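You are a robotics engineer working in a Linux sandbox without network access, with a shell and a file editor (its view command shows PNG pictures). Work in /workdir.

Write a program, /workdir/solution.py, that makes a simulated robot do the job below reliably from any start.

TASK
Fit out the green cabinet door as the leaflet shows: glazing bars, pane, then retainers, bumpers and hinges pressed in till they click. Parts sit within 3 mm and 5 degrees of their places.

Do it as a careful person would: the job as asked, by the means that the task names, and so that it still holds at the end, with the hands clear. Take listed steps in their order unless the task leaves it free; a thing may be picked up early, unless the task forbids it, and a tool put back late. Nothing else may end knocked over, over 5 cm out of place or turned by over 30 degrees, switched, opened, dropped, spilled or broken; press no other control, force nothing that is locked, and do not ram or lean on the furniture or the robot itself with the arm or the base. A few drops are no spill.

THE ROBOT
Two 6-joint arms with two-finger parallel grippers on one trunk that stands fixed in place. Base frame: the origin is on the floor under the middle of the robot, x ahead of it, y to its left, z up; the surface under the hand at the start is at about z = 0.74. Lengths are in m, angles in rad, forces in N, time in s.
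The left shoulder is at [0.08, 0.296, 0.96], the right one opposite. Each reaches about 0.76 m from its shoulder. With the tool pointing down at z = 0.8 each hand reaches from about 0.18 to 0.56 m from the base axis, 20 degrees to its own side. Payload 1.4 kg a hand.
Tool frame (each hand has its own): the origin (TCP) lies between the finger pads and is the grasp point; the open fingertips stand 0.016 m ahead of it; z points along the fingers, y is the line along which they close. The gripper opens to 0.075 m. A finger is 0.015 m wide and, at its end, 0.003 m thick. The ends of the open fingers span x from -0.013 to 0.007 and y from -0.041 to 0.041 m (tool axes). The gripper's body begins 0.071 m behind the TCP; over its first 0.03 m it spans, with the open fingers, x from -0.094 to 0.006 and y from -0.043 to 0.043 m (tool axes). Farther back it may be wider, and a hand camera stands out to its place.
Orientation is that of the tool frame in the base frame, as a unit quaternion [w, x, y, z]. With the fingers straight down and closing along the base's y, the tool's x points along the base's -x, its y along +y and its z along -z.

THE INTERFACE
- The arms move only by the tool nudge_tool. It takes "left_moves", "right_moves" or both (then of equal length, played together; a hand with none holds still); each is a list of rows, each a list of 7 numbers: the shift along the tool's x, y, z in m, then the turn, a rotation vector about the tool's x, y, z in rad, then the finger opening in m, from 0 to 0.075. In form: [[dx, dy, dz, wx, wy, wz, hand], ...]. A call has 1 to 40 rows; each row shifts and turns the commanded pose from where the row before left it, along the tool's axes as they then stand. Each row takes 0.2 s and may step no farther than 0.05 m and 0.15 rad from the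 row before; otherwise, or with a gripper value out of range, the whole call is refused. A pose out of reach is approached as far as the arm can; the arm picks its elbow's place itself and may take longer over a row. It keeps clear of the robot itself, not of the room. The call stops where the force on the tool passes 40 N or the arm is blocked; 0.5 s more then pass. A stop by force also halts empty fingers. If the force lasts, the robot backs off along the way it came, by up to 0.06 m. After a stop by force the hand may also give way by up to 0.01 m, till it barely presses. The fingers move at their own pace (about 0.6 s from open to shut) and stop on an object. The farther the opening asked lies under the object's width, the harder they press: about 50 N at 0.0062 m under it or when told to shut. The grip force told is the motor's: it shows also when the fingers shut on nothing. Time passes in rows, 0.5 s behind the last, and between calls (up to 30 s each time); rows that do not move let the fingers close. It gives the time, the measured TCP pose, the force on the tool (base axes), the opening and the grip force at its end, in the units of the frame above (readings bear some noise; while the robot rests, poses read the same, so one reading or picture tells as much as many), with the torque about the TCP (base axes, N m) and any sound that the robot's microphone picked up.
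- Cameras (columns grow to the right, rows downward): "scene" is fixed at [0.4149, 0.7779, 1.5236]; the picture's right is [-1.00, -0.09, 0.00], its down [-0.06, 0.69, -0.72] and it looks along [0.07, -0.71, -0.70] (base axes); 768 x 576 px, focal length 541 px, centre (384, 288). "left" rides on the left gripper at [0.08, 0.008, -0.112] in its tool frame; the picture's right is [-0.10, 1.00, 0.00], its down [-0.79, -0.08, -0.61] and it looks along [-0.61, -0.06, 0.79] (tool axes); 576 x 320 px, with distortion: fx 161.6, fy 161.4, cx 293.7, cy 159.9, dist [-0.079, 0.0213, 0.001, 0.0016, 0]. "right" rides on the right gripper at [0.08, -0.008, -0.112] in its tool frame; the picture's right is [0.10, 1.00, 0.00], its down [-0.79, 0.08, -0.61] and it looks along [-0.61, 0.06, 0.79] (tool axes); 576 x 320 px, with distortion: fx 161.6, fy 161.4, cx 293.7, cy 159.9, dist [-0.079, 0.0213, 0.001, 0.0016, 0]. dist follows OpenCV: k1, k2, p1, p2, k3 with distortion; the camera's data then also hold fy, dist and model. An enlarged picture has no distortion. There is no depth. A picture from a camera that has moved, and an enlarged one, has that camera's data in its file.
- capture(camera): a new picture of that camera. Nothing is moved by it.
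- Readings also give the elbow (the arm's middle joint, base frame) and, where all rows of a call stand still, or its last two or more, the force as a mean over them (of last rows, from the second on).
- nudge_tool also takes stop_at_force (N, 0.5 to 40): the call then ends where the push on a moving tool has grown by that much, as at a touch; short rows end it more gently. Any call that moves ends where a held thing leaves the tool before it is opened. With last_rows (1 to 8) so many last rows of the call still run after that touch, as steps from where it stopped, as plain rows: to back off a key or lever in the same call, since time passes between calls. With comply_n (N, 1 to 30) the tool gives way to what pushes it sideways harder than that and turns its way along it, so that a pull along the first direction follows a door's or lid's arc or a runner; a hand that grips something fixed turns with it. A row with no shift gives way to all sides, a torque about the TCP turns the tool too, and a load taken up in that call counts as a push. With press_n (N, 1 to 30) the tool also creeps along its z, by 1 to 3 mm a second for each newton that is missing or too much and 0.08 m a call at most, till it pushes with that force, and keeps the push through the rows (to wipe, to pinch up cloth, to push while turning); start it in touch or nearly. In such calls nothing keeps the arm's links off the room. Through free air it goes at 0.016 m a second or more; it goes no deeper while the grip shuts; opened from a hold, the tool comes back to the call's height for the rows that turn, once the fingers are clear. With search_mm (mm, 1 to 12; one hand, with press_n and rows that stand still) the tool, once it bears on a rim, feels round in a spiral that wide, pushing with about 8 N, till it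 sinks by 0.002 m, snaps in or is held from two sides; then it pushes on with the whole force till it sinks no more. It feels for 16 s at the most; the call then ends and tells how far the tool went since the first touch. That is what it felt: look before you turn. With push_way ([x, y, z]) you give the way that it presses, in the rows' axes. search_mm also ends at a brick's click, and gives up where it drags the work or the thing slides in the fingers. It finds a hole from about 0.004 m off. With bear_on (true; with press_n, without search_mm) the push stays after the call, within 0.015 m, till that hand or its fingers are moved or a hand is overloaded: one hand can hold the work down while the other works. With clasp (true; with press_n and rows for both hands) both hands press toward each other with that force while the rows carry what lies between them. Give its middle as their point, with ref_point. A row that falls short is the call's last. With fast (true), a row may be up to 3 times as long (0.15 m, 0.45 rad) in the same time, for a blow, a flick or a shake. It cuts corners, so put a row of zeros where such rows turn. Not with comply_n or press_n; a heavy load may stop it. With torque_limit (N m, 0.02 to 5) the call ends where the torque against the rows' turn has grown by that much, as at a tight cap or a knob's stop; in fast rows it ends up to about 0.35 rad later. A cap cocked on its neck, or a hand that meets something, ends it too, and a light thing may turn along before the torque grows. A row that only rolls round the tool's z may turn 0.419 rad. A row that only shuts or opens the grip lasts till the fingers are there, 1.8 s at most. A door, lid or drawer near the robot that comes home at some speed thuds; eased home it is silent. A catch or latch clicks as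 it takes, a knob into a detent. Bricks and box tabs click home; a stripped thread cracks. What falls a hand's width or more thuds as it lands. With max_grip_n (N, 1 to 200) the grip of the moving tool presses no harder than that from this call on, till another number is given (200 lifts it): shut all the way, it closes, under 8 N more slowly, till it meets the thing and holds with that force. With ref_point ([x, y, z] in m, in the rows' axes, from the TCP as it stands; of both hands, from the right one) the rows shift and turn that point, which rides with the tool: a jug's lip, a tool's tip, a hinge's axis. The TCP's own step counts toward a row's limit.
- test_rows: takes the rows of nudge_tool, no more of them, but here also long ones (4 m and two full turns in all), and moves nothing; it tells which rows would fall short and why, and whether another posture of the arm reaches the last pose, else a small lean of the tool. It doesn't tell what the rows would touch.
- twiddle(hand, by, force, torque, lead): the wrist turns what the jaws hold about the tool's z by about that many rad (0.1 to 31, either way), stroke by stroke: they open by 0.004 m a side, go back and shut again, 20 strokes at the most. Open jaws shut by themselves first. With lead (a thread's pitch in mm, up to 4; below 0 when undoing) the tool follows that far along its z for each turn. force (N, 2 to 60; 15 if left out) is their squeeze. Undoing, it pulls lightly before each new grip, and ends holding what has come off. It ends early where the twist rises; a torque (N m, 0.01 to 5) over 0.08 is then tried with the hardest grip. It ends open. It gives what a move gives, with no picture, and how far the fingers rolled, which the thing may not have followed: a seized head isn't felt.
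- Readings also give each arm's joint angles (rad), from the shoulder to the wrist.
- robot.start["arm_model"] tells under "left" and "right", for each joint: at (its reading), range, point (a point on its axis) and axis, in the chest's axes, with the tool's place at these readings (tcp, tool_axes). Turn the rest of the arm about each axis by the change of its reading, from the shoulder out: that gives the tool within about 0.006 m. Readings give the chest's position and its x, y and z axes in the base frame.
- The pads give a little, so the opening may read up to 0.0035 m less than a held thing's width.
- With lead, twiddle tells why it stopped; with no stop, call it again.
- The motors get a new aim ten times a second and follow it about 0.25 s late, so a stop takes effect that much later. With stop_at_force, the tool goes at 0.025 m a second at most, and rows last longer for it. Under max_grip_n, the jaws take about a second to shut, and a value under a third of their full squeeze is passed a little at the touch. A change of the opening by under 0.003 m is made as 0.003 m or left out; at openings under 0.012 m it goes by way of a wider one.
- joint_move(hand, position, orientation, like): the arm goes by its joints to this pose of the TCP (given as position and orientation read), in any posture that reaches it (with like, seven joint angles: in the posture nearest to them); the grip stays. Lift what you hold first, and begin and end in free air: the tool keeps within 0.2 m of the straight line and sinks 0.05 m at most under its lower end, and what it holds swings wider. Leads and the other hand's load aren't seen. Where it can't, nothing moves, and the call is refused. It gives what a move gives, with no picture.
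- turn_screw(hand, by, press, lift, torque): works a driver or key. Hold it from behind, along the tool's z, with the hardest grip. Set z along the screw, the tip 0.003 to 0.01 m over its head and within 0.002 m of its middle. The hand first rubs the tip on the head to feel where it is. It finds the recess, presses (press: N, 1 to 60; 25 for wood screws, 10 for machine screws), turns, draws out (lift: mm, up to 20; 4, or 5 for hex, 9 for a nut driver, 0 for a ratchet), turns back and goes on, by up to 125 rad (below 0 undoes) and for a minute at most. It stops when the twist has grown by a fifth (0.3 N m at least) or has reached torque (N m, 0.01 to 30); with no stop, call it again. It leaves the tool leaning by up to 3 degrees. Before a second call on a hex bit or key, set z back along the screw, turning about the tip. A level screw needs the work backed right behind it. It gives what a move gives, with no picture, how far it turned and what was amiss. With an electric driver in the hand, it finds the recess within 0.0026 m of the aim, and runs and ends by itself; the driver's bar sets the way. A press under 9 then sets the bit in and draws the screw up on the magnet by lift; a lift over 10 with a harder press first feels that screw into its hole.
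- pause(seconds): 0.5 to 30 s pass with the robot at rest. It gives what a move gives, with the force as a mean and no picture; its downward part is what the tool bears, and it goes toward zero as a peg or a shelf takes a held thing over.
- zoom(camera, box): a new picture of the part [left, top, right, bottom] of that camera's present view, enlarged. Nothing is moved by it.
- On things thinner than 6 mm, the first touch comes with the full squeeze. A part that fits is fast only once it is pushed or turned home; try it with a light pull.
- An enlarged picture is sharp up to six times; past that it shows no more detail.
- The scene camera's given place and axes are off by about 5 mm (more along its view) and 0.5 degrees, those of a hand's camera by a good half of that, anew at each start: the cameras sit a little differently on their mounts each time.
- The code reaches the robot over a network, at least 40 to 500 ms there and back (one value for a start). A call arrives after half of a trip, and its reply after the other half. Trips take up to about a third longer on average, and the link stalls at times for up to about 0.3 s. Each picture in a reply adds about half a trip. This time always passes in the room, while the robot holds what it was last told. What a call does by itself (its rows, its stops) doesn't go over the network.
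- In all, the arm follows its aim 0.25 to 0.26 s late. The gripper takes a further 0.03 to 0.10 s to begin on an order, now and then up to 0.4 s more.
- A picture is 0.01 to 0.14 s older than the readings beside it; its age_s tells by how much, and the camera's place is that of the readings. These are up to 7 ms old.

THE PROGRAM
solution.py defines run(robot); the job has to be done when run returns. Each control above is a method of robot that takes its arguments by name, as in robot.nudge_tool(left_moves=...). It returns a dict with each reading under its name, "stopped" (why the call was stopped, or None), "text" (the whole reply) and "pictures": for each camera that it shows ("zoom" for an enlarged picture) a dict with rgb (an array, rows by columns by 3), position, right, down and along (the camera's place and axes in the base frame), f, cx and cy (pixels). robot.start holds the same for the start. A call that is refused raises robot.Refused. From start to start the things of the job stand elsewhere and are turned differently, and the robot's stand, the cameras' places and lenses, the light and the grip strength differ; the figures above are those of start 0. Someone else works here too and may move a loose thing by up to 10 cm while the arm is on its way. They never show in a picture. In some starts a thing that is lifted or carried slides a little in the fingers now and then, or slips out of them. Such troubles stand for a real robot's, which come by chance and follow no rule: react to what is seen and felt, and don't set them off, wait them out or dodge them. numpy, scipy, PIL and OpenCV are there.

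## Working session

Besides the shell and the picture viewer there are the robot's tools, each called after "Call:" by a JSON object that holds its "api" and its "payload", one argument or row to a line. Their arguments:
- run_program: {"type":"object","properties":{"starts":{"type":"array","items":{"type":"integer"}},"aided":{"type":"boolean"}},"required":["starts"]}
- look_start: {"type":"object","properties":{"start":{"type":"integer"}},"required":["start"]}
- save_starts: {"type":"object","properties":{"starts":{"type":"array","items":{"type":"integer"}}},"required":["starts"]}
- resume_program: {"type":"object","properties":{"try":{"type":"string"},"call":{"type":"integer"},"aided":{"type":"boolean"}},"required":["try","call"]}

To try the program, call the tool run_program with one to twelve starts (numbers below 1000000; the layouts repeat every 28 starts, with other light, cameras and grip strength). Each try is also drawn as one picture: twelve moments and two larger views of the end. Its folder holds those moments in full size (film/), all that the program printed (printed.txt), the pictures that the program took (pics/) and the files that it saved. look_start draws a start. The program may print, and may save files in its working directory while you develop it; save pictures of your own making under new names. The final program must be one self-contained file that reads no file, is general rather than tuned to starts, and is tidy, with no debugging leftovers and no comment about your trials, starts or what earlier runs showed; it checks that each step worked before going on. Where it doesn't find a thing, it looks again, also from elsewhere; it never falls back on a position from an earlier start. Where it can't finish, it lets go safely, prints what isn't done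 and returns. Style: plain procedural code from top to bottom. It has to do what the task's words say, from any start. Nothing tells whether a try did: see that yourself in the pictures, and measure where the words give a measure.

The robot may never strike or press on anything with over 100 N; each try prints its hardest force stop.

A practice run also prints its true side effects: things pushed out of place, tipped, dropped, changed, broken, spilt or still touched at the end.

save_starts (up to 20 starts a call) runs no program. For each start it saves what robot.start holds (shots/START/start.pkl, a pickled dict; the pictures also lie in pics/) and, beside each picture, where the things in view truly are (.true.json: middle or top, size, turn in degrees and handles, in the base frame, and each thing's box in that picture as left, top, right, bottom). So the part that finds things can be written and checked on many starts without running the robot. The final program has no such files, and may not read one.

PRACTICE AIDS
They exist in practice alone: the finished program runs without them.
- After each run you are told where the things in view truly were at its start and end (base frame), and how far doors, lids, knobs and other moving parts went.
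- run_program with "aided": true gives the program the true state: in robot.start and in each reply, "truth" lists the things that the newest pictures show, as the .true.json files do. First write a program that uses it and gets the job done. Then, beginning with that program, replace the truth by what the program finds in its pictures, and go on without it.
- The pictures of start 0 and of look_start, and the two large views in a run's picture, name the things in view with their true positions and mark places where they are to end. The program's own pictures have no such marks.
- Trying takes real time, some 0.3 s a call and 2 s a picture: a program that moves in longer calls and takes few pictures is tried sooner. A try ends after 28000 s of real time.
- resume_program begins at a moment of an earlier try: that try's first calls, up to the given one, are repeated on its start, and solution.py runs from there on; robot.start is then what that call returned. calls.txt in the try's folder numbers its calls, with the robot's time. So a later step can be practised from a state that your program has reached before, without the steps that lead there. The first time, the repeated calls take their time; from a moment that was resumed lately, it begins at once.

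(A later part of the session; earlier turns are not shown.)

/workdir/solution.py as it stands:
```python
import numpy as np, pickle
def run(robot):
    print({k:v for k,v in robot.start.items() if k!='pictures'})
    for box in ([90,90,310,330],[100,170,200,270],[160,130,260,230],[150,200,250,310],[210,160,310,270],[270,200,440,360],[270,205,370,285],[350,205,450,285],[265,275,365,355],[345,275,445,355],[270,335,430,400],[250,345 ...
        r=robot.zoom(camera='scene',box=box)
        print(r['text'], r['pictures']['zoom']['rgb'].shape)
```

View /workdir/runs/002_start0/pics/001_zoom.png

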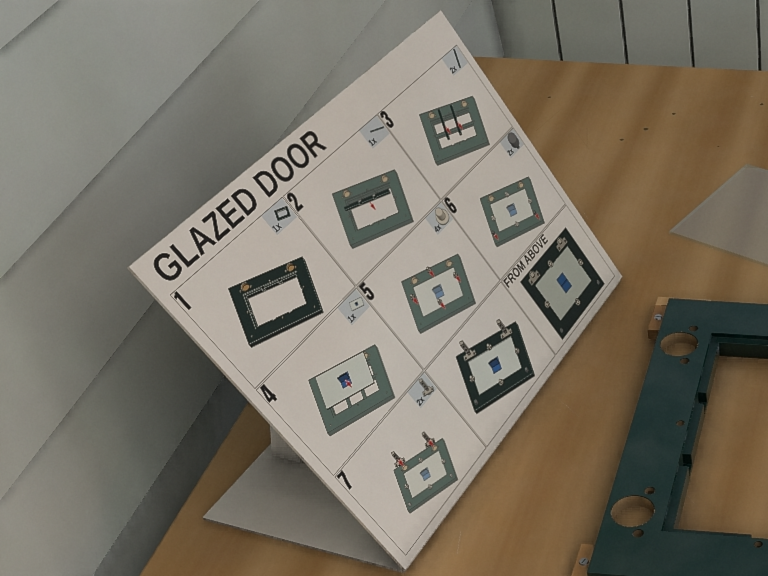

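View /workdir/runs/002_start0/pics/002_zoom.png

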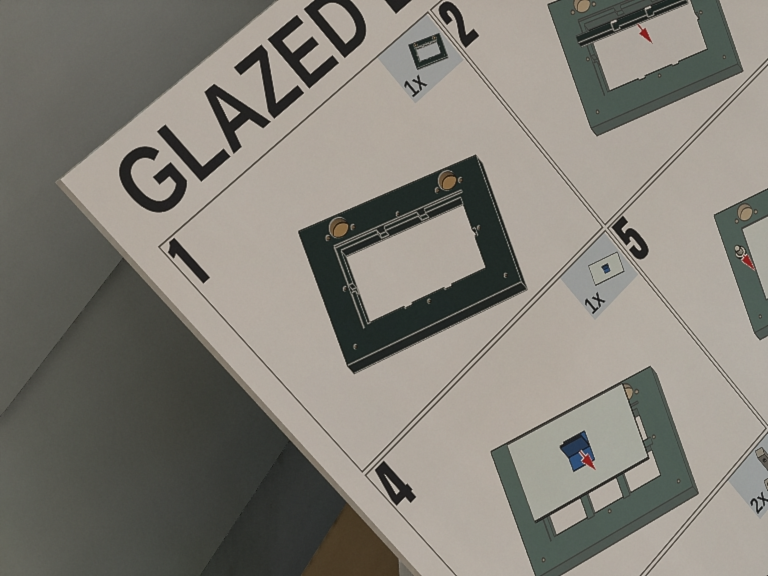

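View /workdir/runs/002_start0/pics/003_zoom.png

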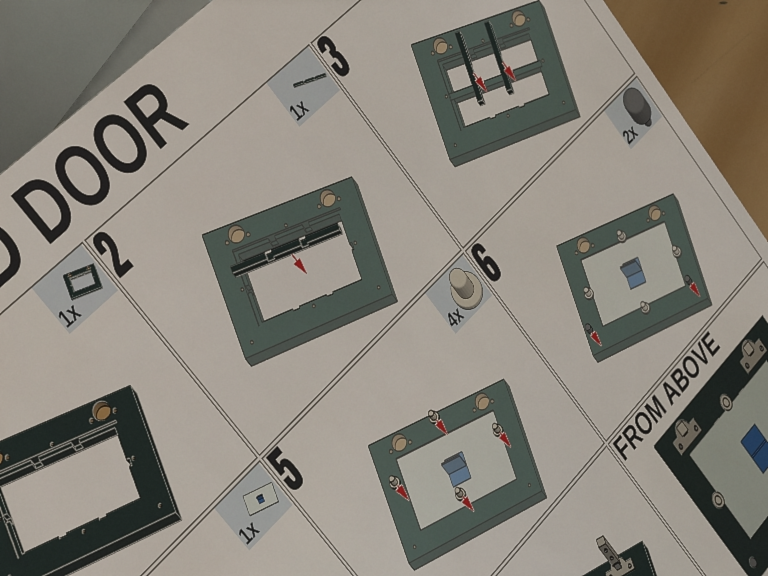

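View /workdir/runs/002_start0/pics/004_zoom.png

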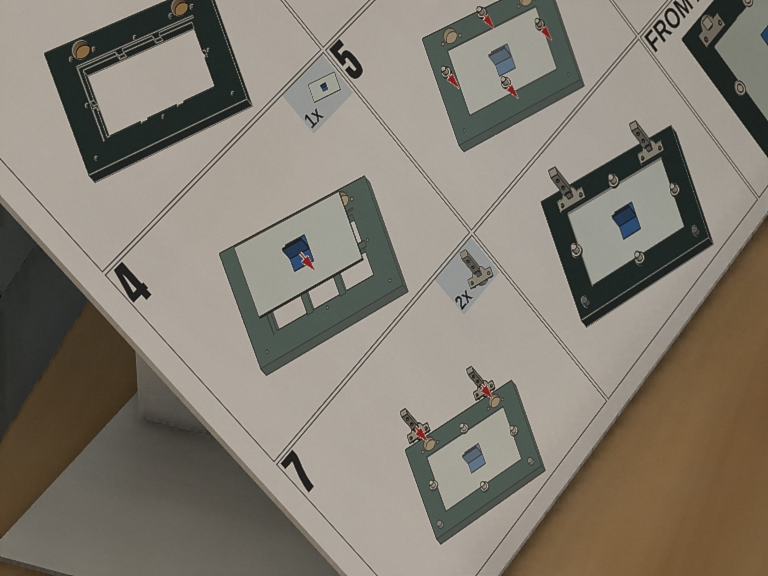

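View /workdir/runs/002_start0/pics/005_zoom.png

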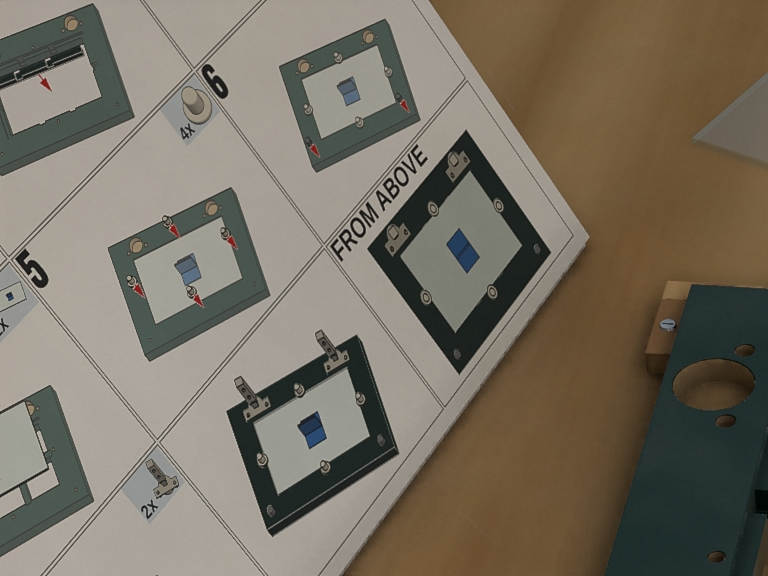

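View /workdir/runs/002_start0/pics/006_zoom.png

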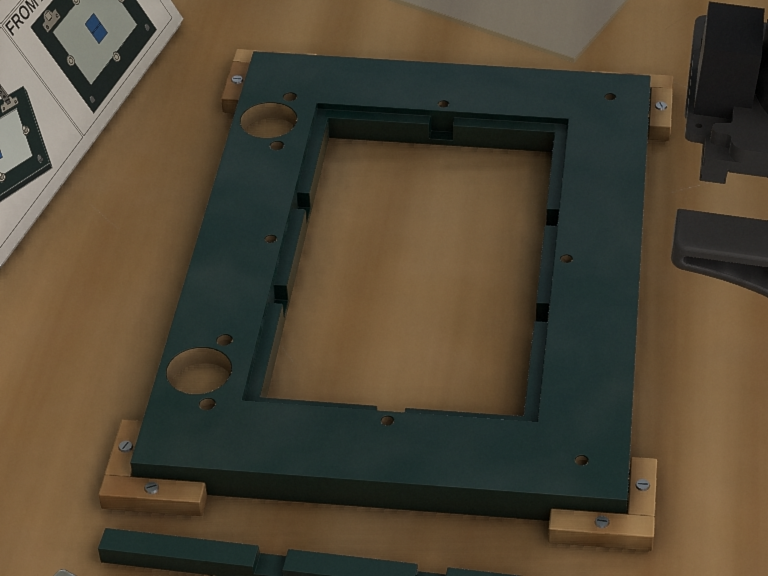

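View /workdir/runs/002_start0/pics/007_zoom.png

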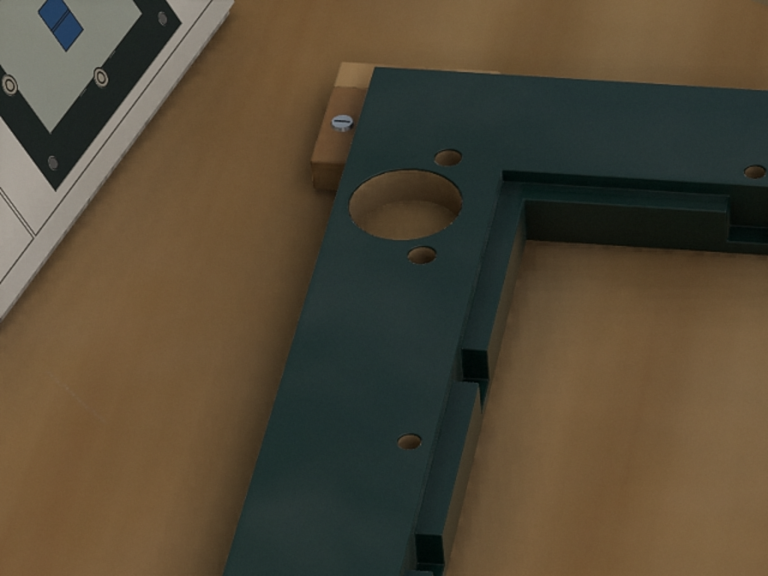

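View /workdir/runs/002_start0/pics/009_zoom.png

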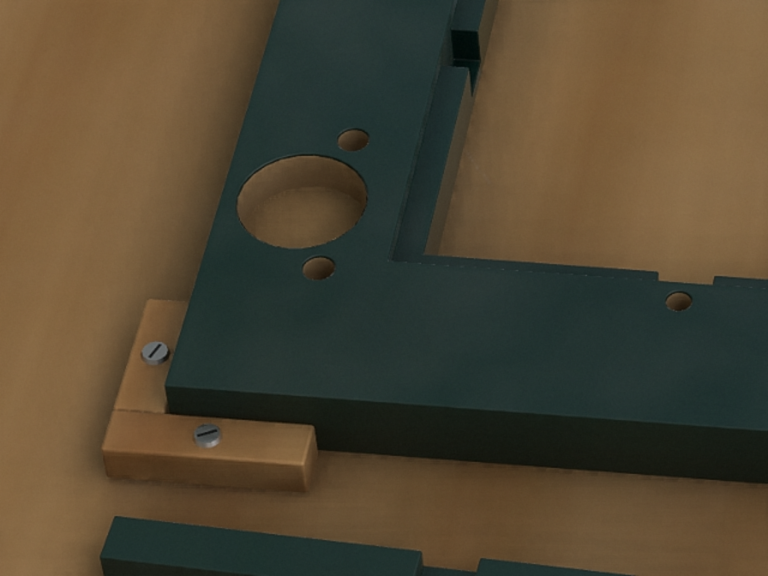

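View /workdir/runs/002_start0/pics/011_zoom.png

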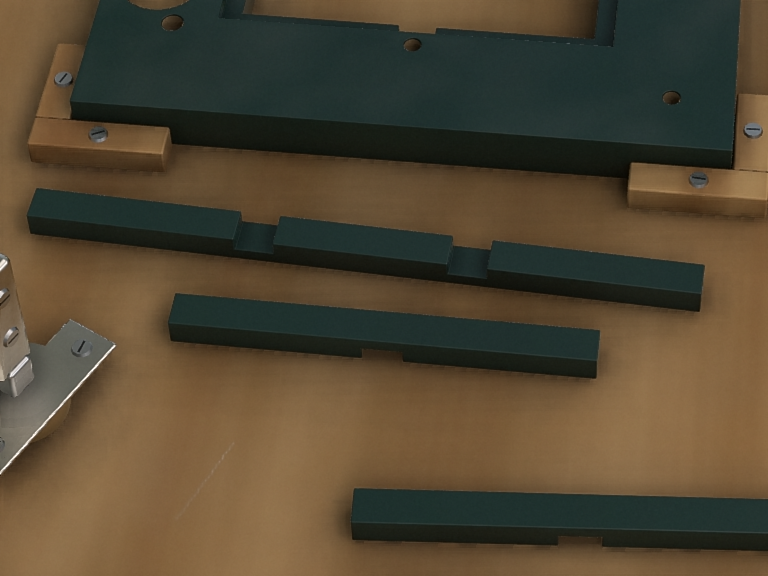

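View /workdir/runs/002_start0/pics/012_zoom.png

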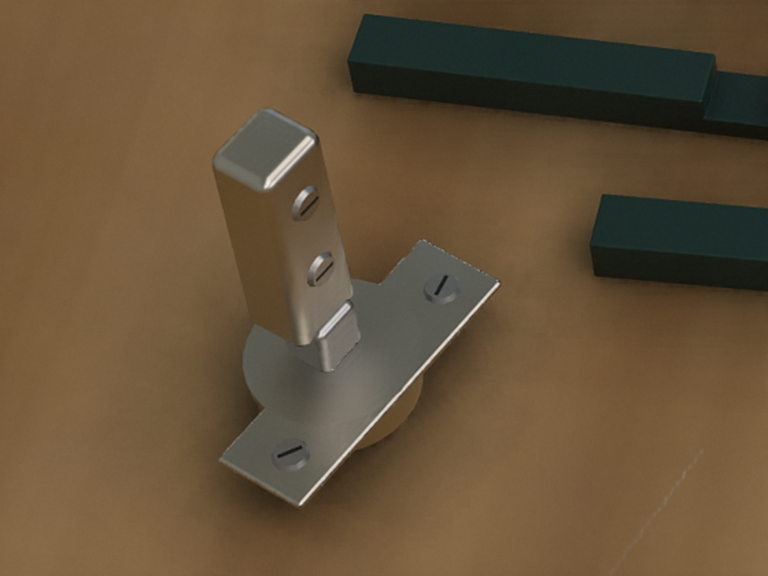

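View /workdir/runs/002_start0/pics/013_zoom.png

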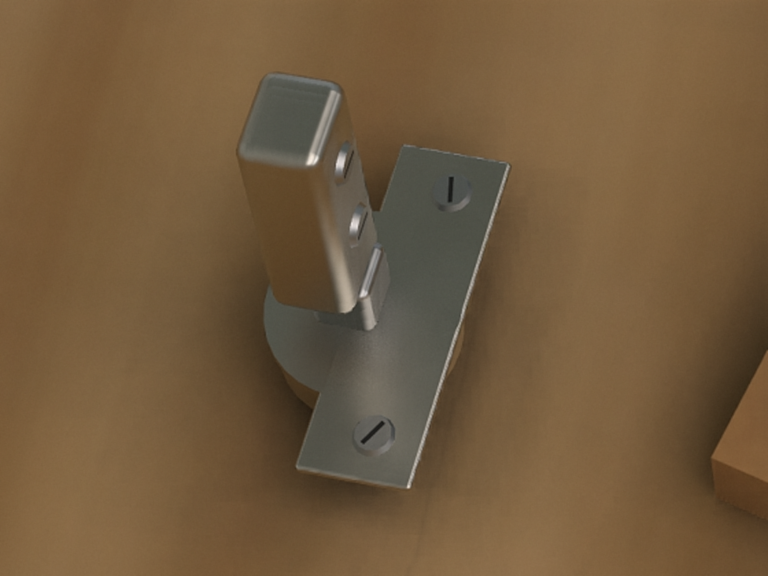

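View /workdir/runs/002_start0/pics/014_zoom.png

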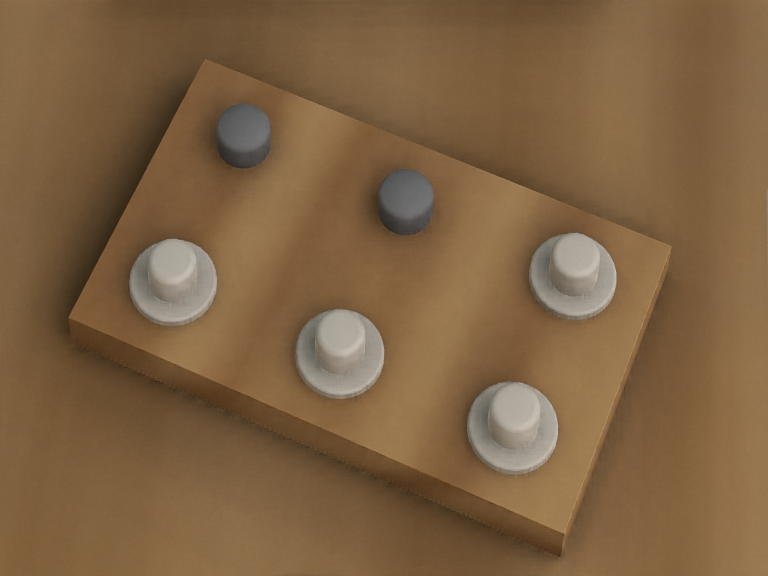

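View /workdir/runs/002_start0/pics/015_zoom.png

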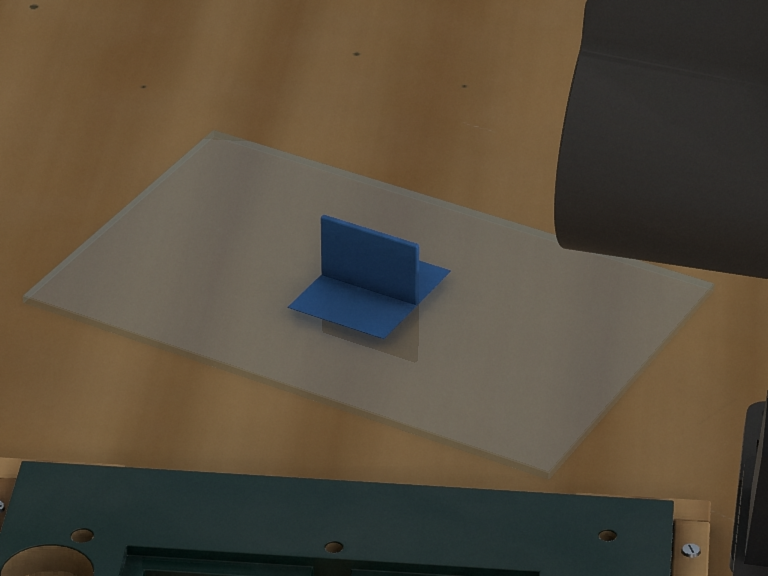

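View /workdir/runs/002_start0/film.png

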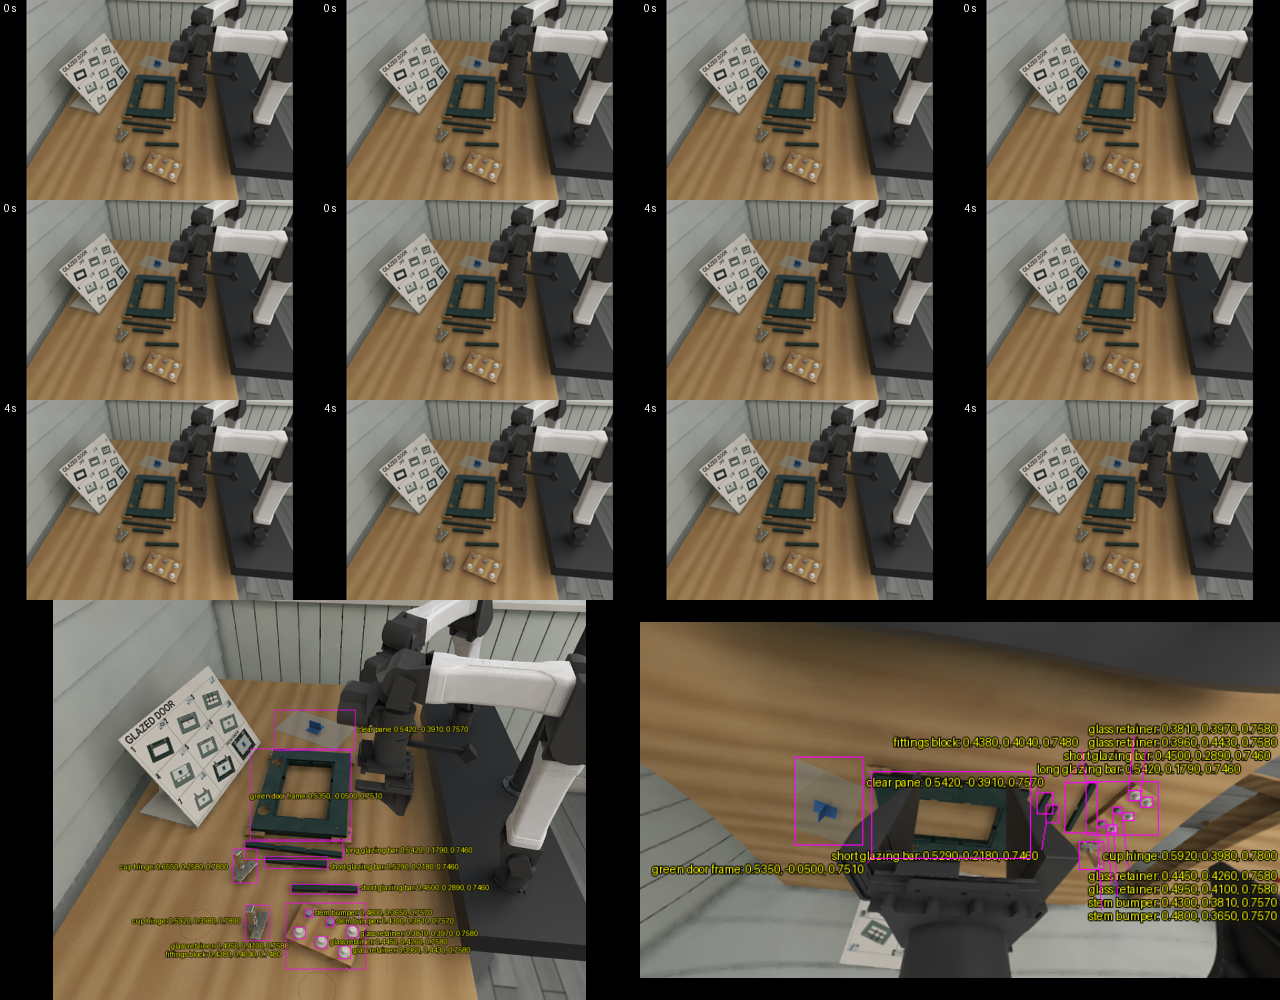

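```bash
cd /workdir; cat > /tmp/a.py <<'EOF'
import json,pickle,numpy as np,cv2
ims=[]
for s in range(20):
    T={}
    for c in ('scene','left','right'):
        for t in json.load(open(f'shots/{s}/pics/000_{c}.true.json'))['things']:
            T[(t['name'],tuple(t['centre']))]=t
    d=pickle.load(open(f'shots/{s}/start.pkl','rb'))
    p=d['pictures']['scene']
    print(s,'cam',np.round(p['position'],2),np.round(p['along'],2),p['f'],'L',d['left_position'],'R',d['right_position'], d['chest position'])
    print('   ',' | '.join(f"{k[0].split()[0][:5]+k[0].split()[-1][:3]} {t['centre'][0]:.2f},{t['centre'][1]:.2f},{t['yaw']:.0f}" for k,t in T.items() if 'retainer' not in k[0] and 'bumper' not in k[0]))
    print('   ',len(T),set((k[0][:6],tuple(t['size']),tuple(t['foot_top_z'])) for k,t in T.items() if 'frame' in k[0] or 'pane' in k[0]))
    ims.append(cv2.resize(p['rgb'][...,::-1],(384,288),interpolation=cv2.INTER_AREA))
cv2.imwrite('/tmp/m.png',np.vstack([np.hstack(ims[i*4:i*4+4]) for i in range(5)]))
print({k:v for k,v in d['pictures']['left'].items() if k!='rgb'})
EOF
python3 /tmp/a.py
```

```text
0 cam [0.41 0.78 1.52] [ 0.07 -0.71 -0.7 ] 541.0 L [0.3085, 0.2466, 1.028] R [0.2703, -0.0329, 0.9875] [-0.0001, -0.0, 0.96]
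    longbar 0.54,0.18,-3 | shortbar 0.53,0.22,-91 | shortbar 0.45,0.29,-86 | clearpan 0.54,-0.39,-24 | cuphin 0.66,0.26,-116 | cuphin 0.59,0.40,-95 | fittiblo 0.44,0.40,-108 | greenfra 0.54,-0.05,-90
    14 {('clear ', (0.258, 0.158, 0.034), (0.74, 0.774)), ('green ', (0.36, 0.26, 0.022), (0.74, 0.762))}
1 cam [ 0.23 -0.1   1.92] [ 0.25  0.1  -0.96] 633.7 L [0.2255, 0.4994, 0.9891] R [0.322, -0.0854, 0.9617] [-0.0, -0.0, 0.9599]
    longbar 0.50,0.21,0 | shortbar 0.50,0.25,-88 | shortbar 0.49,0.17,-93 | clearpan 0.66,-0.39,-19 | cuphin 0.71,0.28,-88 | cuphin 0.64,0.32,-63 | greenfra 0.54,-0.05,-90 | fittiblo 0.43,0.38,-86
    14 {('clear ', (0.258, 0.158, 0.034), (0.74, 0.774)), ('green ', (0.36, 0.26, 0.022), (0.74, 0.762))}
2 cam [ 0.28 -0.84  1.41] [ 0.21  0.79 -0.58] 646.5 L [0.3427, 0.2647, 0.9608] R [0.2711, -0.0207, 0.9916] [0.0, -0.0001, 0.9599]
    longbar 0.41,0.20,-6 | shortbar 0.45,0.24,-88 | shortbar 0.54,0.29,-87 | clearpan 0.50,-0.37,19 | cuphin 0.69,0.27,-95 | cuphin 0.62,0.38,-122 | fittiblo 0.44,0.41,-103 | greenfra 0.54,-0.05,-90
    14 {('clear ', (0.258, 0.158, 0.034), (0.74, 0.774)), ('green ', (0.36, 0.26, 0.022), (0.74, 0.762))}
3 cam [ 0.13 -0.03  2.22] [ 0.2   0.06 -0.98] 791.3 L [0.2262, 0.5047, 0.9598] R [0.325, -0.0811, 0.9613] [-0.0001, -0.0, 0.9599]
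    longbar 0.52,0.20,-2 | shortbar 0.52,0.15,-90 | shortbar 0.46,0.29,-85 | clearpan 0.44,-0.38,-5 | cuphin 0.71,0.23,-79 | cuphin 0.61,0.36,-91 | greenfra 0.54,-0.05,-90 | fittiblo 0.44,0.37,-92
    14 {('clear ', (0.258, 0.158, 0.034), (0.74, 0.774)), ('green ', (0.36, 0.26, 0.022), (0.74, 0.762))}
4 cam [0.25 0.54 1.67] [ 0.26 -0.46 -0.85] 512.5 L [0.339, 0.202, 0.9613] R [0.2634, -0.0649, 0.9611] [0.0002, 0.0001, 0.9601]
    longbar 0.54,0.19,1 | shortbar 0.50,0.25,-86 | shortbar 0.48,0.32,-92 | clearpan 0.46,-0.38,7 | cuphin 0.63,0.27,-77 | cuphin 0.67,0.38,-102 | fittiblo 0.43,0.40,-99 | greenfra 0.54,-0.05,-90
    14 {('clear ', (0.258, 0.158, 0.034), (0.74, 0.774)), ('green ', (0.36, 0.26, 0.022), (0.74, 0.762))}
5 cam [0.24 0.67 1.66] [ 0.26 -0.6  -0.76] 588.2 L [0.2254, 0.5051, 0.9594] R [0.322, -0.0853, 0.9619] [0.0001, -0.0, 0.96]
    longbar 0.46,0.19,-3 | shortbar 0.44,0.24,-97 | shortbar 0.49,0.28,-91 | clearpan 0.58,-0.41,-28 | cuphin 0.61,0.26,-97 | cuphin 0.61,0.40,-83 | greenfra 0.54,-0.05,-90 | fittiblo 0.48,0.39,-65
    14 {('clear ', (0.258, 0.158, 0.034), (0.74, 0.774)), ('green ', (0.36, 0.26, 0.022), (0.74, 0.762))}
6 cam [0.28 0.7  1.65] [ 0.21 -0.61 -0.76] 578.2 L [0.2205, 0.5009, 1.0203] R [0.2706, -0.0325, 0.9624] [-0.0001, -0.0001, 0.9601]
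    longbar 0.49,0.18,0 | shortbar 0.48,0.25,-94 | shortbar 0.50,0.30,-86 | clearpan 0.54,-0.38,-15 | cuphin 0.70,0.27,-76 | cuphin 0.66,0.36,-106 | greenfra 0.54,-0.05,-90 | fittiblo 0.46,0.40,-80
    14 {('clear ', (0.258, 0.158, 0.034), (0.74, 0.774)), ('green ', (0.36, 0.26, 0.022), (0.74, 0.762))}
7 cam [0.23 0.69 1.67] [ 0.3  -0.58 -0.76] 603.6 L [0.2297, 0.5001, 0.9603] R [0.2704, -0.0369, 0.9869] [-0.0, -0.0001, 0.9601]
    longbar 0.50,0.18,2 | shortbar 0.51,0.23,-77 | shortbar 0.47,0.29,-87 | clearpan 0.65,-0.37,16 | cuphin 0.68,0.26,-68 | cuphin 0.68,0.40,-78 | fittiblo 0.40,0.38,-101 | greenfra 0.54,-0.05,-90
    14 {('clear ', (0.258, 0.158, 0.034), (0.74, 0.774)), ('green ', (0.36, 0.26, 0.022), (0.74, 0.762))}
8 cam [0.08 0.44 1.74] [ 0.43 -0.36 -0.83] 719.5 L [0.2296, 0.502, 0.959] R [0.2665, -0.0639, 0.9819] [0.0002, -0.0, 0.96]
    longbar 0.54,0.18,1 | shortbar 0.50,0.25,-86 | shortbar 0.48,0.31,-93 | clearpan 0.54,-0.37,-12 | cuphin 0.67,0.27,-112 | cuphin 0.63,0.37,-101 | greenfra 0.54,-0.05,-90 | fittiblo 0.51,0.38,-90
    14 {('clear ', (0.258, 0.158, 0.034), (0.74, 0.774)), ('green ', (0.36, 0.26, 0.022), (0.74, 0.762))}
9 cam [-0.22  0.64  1.26] [ 0.68 -0.62 -0.39] 742.9 L [0.2261, 0.4966, 0.9611] R [0.2727, -0.0404, 0.9879] [-0.0001, -0.0001, 0.9599]
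    longbar 0.51,0.19,-6 | shortbar 0.50,0.24,-83 | shortbar 0.51,0.29,-90 | clearpan 0.53,-0.40,16 | cuphin 0.63,0.26,-97 | cuphin 0.70,0.38,-110 | greenfra 0.54,-0.05,-90 | fittiblo 0.50,0.38,-77
    14 {('clear ', (0.258, 0.158, 0.034), (0.74, 0.774)), ('green ', (0.36, 0.26, 0.022), (0.74, 0.762))}
10 cam [ 0.1  -0.11  1.85] [ 0.28  0.14 -0.95] 578.3 L [0.2299, 0.5016, 0.9998] R [0.2727, -0.0345, 0.962] [-0.0001, 0.0002, 0.9601]
    longbar 0.49,0.18,-3 | shortbar 0.60,0.24,-94 | shortbar 0.52,0.29,-96 | clearpan 0.47,-0.41,-1 | cuphin 0.73,0.23,-107 | cuphin 0.59,0.41,-72 | greenfra 0.54,-0.05,-90 | fittiblo 0.43,0.39,-107
    14 {('clear ', (0.258, 0.158, 0.034), (0.74, 0.774)), ('green ', (0.36, 0.26, 0.022), (0.74, 0.762))}
11 cam [0.18 0.82 1.45] [ 0.29 -0.74 -0.6 ] 649.5 L [0.2229, 0.5073, 0.9596] R [0.2732, -0.0323, 0.9613] [-0.0002, -0.0, 0.9599]
    longbar 0.41,0.21,2 | shortbar 0.55,0.17,-88 | shortbar 0.47,0.29,-101 | clearpan 0.50,-0.36,14 | cuphin 0.65,0.27,-96 | cuphin 0.66,0.36,-123 | greenfra 0.54,-0.05,-90 | fittiblo 0.47,0.39,-89
    14 {('clear ', (0.258, 0.158, 0.034), (0.74, 0.774)), ('green ', (0.36, 0.26, 0.022), (0.74, 0.762))}
12 cam [0.39 1.15 1.67] [ 0.08 -0.8  -0.6 ] 791.3 L [0.2239, 0.507, 0.96] R [0.2743, -0.0237, 0.9615] [-0.0001, 0.0001, 0.9601]
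    longbar 0.52,0.19,4 | shortbar 0.51,0.25,-82 | shortbar 0.50,0.32,-107 | clearpan 0.43,-0.38,22 | cuphin 0.70,0.26,-106 | cuphin 0.67,0.36,-85 | greenfra 0.54,-0.05,-90 | fittiblo 0.50,0.41,-90
    14 {('clear ', (0.258, 0.158, 0.034), (0.74, 0.774)), ('green ', (0.36, 0.26, 0.022), (0.74, 0.762))}
13 cam [0.44 0.85 1.49] [ 0.03 -0.76 -0.64] 605.1 L [0.2267, 0.5003, 1.0101] R [0.266, -0.052, 1.009] [-0.0, 0.0, 0.9601]
    longbar 0.56,0.18,3 | shortbar 0.38,0.24,-81 | shortbar 0.50,0.29,-85 | clearpan 0.50,-0.36,5 | cuphin 0.74,0.23,-113 | cuphin 0.63,0.32,-110 | fittiblo 0.43,0.39,-112 | greenfra 0.54,-0.05,-90
    14 {('clear ', (0.258, 0.158, 0.034), (0.74, 0.774)), ('green ', (0.36, 0.26, 0.022), (0.74, 0.762))}
14 cam [0.06 0.44 1.75] [ 0.38 -0.35 -0.86] 502.7 L [0.229, 0.4976, 0.9598] R [0.2694, -0.0356, 0.9991] [0.0, -0.0, 0.96]
    longbar 0.47,0.20,2 | shortbar 0.55,0.24,-93 | shortbar 0.48,0.29,-96 | clearpan 0.65,-0.39,-29 | cuphin 0.69,0.28,-93 | cuphin 0.65,0.40,-71 | fittiblo 0.50,0.39,-106 | greenfra 0.54,-0.05,-90
    14 {('clear ', (0.258, 0.158, 0.034), (0.74, 0.774)), ('green ', (0.36, 0.26, 0.022), (0.74, 0.762))}
15 cam [0.32 0.68 1.67] [ 0.18 -0.59 -0.78] 576.9 L [0.2299, 0.4977, 1.0071] R [0.2703, -0.036, 0.9624] [-0.0, -0.0, 0.96]
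    longbar 0.60,0.17,4 | shortbar 0.42,0.26,-90 | shortbar 0.48,0.31,-94 | clearpan 0.51,-0.36,10 | cuphin 0.65,0.27,-87 | cuphin 0.61,0.40,-114 | greenfra 0.54,-0.05,-90 | fittiblo 0.48,0.39,-92
    14 {('clear ', (0.258, 0.158, 0.034), (0.74, 0.774)), ('green ', (0.36, 0.26, 0.022), (0.74, 0.762))}
16 cam [0.15 1.1  1.69] [ 0.28 -0.75 -0.61] 791.3 L [0.2229, 0.5075, 0.9588] R [0.2681, -0.0648, 1.0047] [0.0001, 0.0001, 0.9599]
    longbar 0.53,0.18,-6 | shortbar 0.50,0.25,-81 | shortbar 0.48,0.30,-93 | clearpan 0.59,-0.39,-17 | cuphin 0.64,0.26,-101 | cuphin 0.73,0.33,-96 | fittiblo 0.43,0.40,-63 | greenfra 0.54,-0.05,-90
    14 {('clear ', (0.258, 0.158, 0.034), (0.74, 0.774)), ('green ', (0.36, 0.26, 0.022), (0.74, 0.762))}
17 cam [ 0.08 -0.02  1.89] [ 0.37  0.04 -0.93] 718.0 L [0.224, 0.5061, 0.9593] R [0.2681, -0.0545, 0.989] [0.0002, 0.0, 0.9601]
    longbar 0.55,0.18,5 | shortbar 0.50,0.25,-88 | shortbar 0.48,0.30,-104 | clearpan 0.61,-0.37,-14 | cuphin 0.66,0.27,-81 | cuphin 0.50,0.42,-104 | fittiblo 0.37,0.39,-90 | greenfra 0.54,-0.05,-90
    14 {('clear ', (0.258, 0.158, 0.034), (0.74, 0.774)), ('green ', (0.36, 0.26, 0.022), (0.74, 0.762))}
18 cam [ 0.25 -0.1   1.94] [ 0.24  0.09 -0.97] 677.6 L [0.2824, 0.5706, 0.9634] R [0.272, -0.0365, 0.9618] [0.0001, 0.0001, 0.96]
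    longbar 0.48,0.18,4 | shortbar 0.47,0.23,-94 | shortbar 0.44,0.27,-87 | clearpan 0.60,-0.38,21 | cuphin 0.61,0.25,-86 | cuphin 0.69,0.26,-100 | greenfra 0.54,-0.05,-90 | fittiblo 0.47,0.38,-104
    14 {('clear ', (0.258, 0.158, 0.034), (0.74, 0.774)), ('green ', (0.36, 0.26, 0.022), (0.74, 0.762))}
19 cam [-0.08  0.72  1.86] [ 0.42 -0.49 -0.77] 791.3 L [0.3153, 0.241, 1.0198] R [0.2715, -0.0255, 0.9622] [-0.0002, 0.0001, 0.9601]
    longbar 0.46,0.18,5 | shortbar 0.42,0.25,-82 | shortbar 0.49,0.29,-90 | clearpan 0.45,-0.37,-23 | cuphin 0.69,0.28,-120 | cuphin 0.60,0.35,-66 | fittiblo 0.40,0.40,-106 | greenfra 0.54,-0.05,-90
    14 {('clear ', (0.258, 0.158, 0.034), (0.74, 0.774)), ('green ', (0.36, 0.26, 0.022), (0.74, 0.762))}
{'position': array([0.2336, 0.2487, 1.1307]), 'right': array([0.0996, 0.995 , 0.0066]), 'down': array([ 0.7791, -0.0821,  0.6215]), 'along': array([ 0.619 , -0.0567, -0.7833]), 'f': 161.6, 'cx': 293.7, 'cy': 159.9, 'fy': 161.4, 'dist': array([-0.079 ,  0.0213,  0.001 ,  0.0016,  0.    ]), 'model': 'radial', 'age_s': 0.037}
```

View /tmp/m.png

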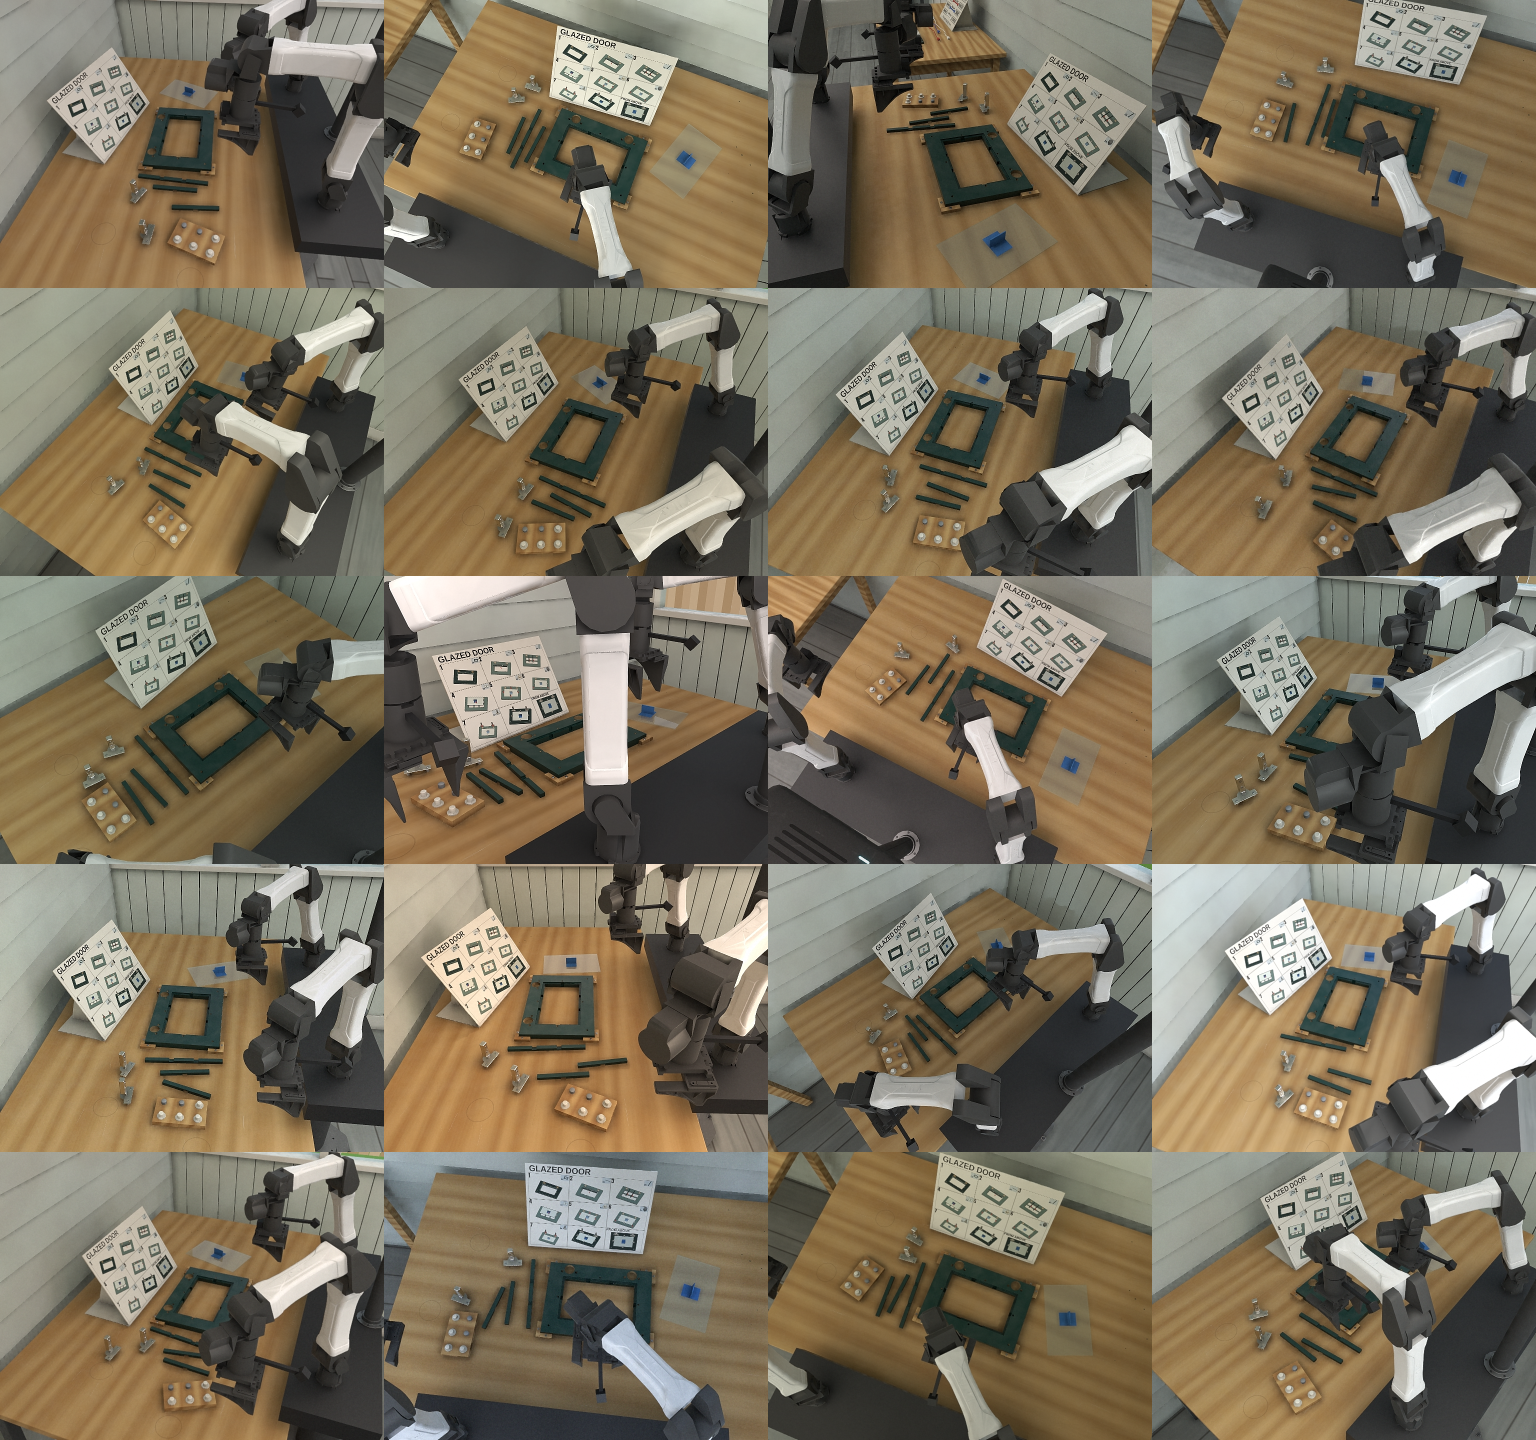

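```bash
mkdir -p /workdir/dev; cd /workdir; cat > dev/kin.py <<'EOF'
import numpy as np, cv2, time, pickle
from scipy.spatial.transform import Rotation as Rot

def rot(v):
    return cv2.Rodrigues(np.asarray(v, float))[0]
def rotvec(R):
    return Rot.from_matrix(R).as_rotvec()
def pose(R, p):
    T = np.eye(4); T[:3, :3] = R; T[:3, 3] = p
    return T
def inv(T):
    return pose(T[:3, :3].T, -T[:3, :3].T @ T[:3, 3])
def read_pose(r, h):
    w, x, y, z = r[h + '_orientation']
    return pose(Rot.from_quat([x, y, z, w]).as_matrix(), r[h + '_position'])
JJ = [0, 1, 3, 4, 5, 6]
def read_q(r, h):
    return np.array(r[h + '_joint angles'])[JJ]
def arm_of(start, h):
    m = start['arm_model'][h]
    c = np.array(start['chest position'])
    ax = np.array(m['axis'])[JJ]
    U, _, V = np.linalg.svd(np.array(m['tool_axes']).T)
    return dict(at=np.array(m['at'])[JJ], lim=np.array(m['range'])[JJ], pt=np.array(m['point'])[JJ] + c,
                ax=ax / np.linalg.norm(ax, axis=1)[:, None], T=pose(U @ V, np.array(m['tcp']) + c))
def fk(a, q, jac=False):
    T = np.eye(4); P = []; A = []
    for i in range(6):
        P.append(T[:3, :3] @ a['pt'][i] + T[:3, 3]); A.append(T[:3, :3] @ a['ax'][i])
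        R = rot(a['ax'][i] * (q[i] - a['at'][i]))
        T = T @ pose(R, a['pt'][i] - R @ a['pt'][i])
    T = T @ a['T']
    if not jac: return T
    A = np.array(A)
    return T, np.vstack([np.cross(A, T[:3, 3] - np.array(P)).T, A.T])
def err6(T, G):
    return np.r_[G[:3, 3] - T[:3, 3], rotvec(G[:3, :3] @ T[:3, :3].T)]
def ik(a, G, q):
    q = q.copy()
    for _ in range(60):
        T, J = fk(a, q, True); e = err6(T, G)
        if np.abs(e).max() < 1e-6: break
        d = np.linalg.solve(J.T @ J + 1e-5 * np.eye(6), J.T @ e)
        q = np.clip(q + d * min(1, 0.4 / np.abs(d).max()), a['lim'][:, 0], a['lim'][:, 1])
    return q, np.abs(err6(fk(a, q), G)).max() < 1e-4
DOWN = np.diag([-1., 1, -1])
def tool_R(yaw, tilt, roll=0):
    return rot([0, 0, np.radians(yaw)]) @ rot([np.radians(roll), 0, 0]) @ rot([0, -np.radians(tilt), 0]) @ DOWN
def rows_between(A, B, grip, step=0.03, turn=0.12, n=1):
    e = err6(A, B)
    n = max(n, int(np.ceil(np.linalg.norm(e[:3]) / step)), int(np.ceil(np.linalg.norm(e[3:]) / turn)))
    rows = []; T = A
    for k in range(1, n + 1):
        N = pose(rot(e[3:] * k / n) @ A[:3, :3], A[:3, 3] + e[:3] * k / n)
        D = inv(T) @ N
        rows.append([*map(float, D[:3, 3]), *map(float, rotvec(D[:3, :3])), grip]); T = N
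    return rows
EOF
cat > dev/e1.py <<'EOF'
np.set_printoptions(precision=2, suppress=True, linewidth=200)
def run(robot):
    import os
    print(os.getcwd(), os.listdir('.'))
    s = robot.start
    cmd = {h: read_pose(s, h) for h in ('left', 'right')}
    arm = {h: arm_of(s, h) for h in cmd}
    log = []
    def go(h, G, tag, grip=0.075, **kw):
        t = time.time()
        r = robot.nudge_tool(**{h + '_moves': rows_between(cmd[h], G, grip, **kw)})
        cmd[h] = G
        T = read_pose(r, h); q = read_q(r, h)
        qc, ok = ik(arm[h], G, q)
        print(tag, 'err', err6(G, T) * 1000, 'dq', (q - qc) * 1000, ok, 'F', r[h + '_wrist_force'], r['stopped'], r['clock'], round(time.time() - t, 2), list(r['pictures']))
        log.append((h, G, {k: v for k, v in r.items() if k != 'pictures'}))
        return r
    def sh(h, d):
        G = cmd[h].copy(); G[:3, 3] += np.array(d) / 1000; return G
    r = go('left', cmd['left'], 'zero'); print(r['text']); print(r.keys())
    go('left', pose(tool_R(0, 30), [0.45, 0.3, 0.9]), 'a')
    go('left', cmd['left'], 'zero'); go('left', cmd['left'], 'zero')
    go('right', pose(tool_R(0, 30), [0.5, -0.05, 0.86]), 'b')
    go('right', cmd['right'], 'zero'); go('right', cmd['right'], 'zero')
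    for d in ([1, 0, 0], [-1, 0, 0], [0, 1, 0], [0, -1, 0], [0, 0, 1], [0, 0, -1]):
        for k in range(7):
            go('right', sh('right', np.array(d) * 1.5), str(d))
    t = time.time(); robot.capture(camera='right'); print(time.time() - t)
    robot.capture(camera='left')
    t = time.time(); r = robot.zoom(camera='right', box=[170, 40, 410, 220]); print(time.time() - t, r['text'], {k: v for k, v in r['pictures']['zoom'].items() if k != 'rgb'}, r['pictures']['zoom']['rgb'].shape, r.keys())
    r = robot.zoom(camera='left', box=[170, 40, 410, 220])
    robot.capture(camera='scene')
    print(robot.test_rows(left_moves=[[0, 0, 0.4, 0, 0, 0, 0.05]])['text'])
    pickle.dump(log, open('log.pkl', 'wb'))
EOF
cat dev/kin.py dev/e1.py > solution.py
```

```text
(no output)
```

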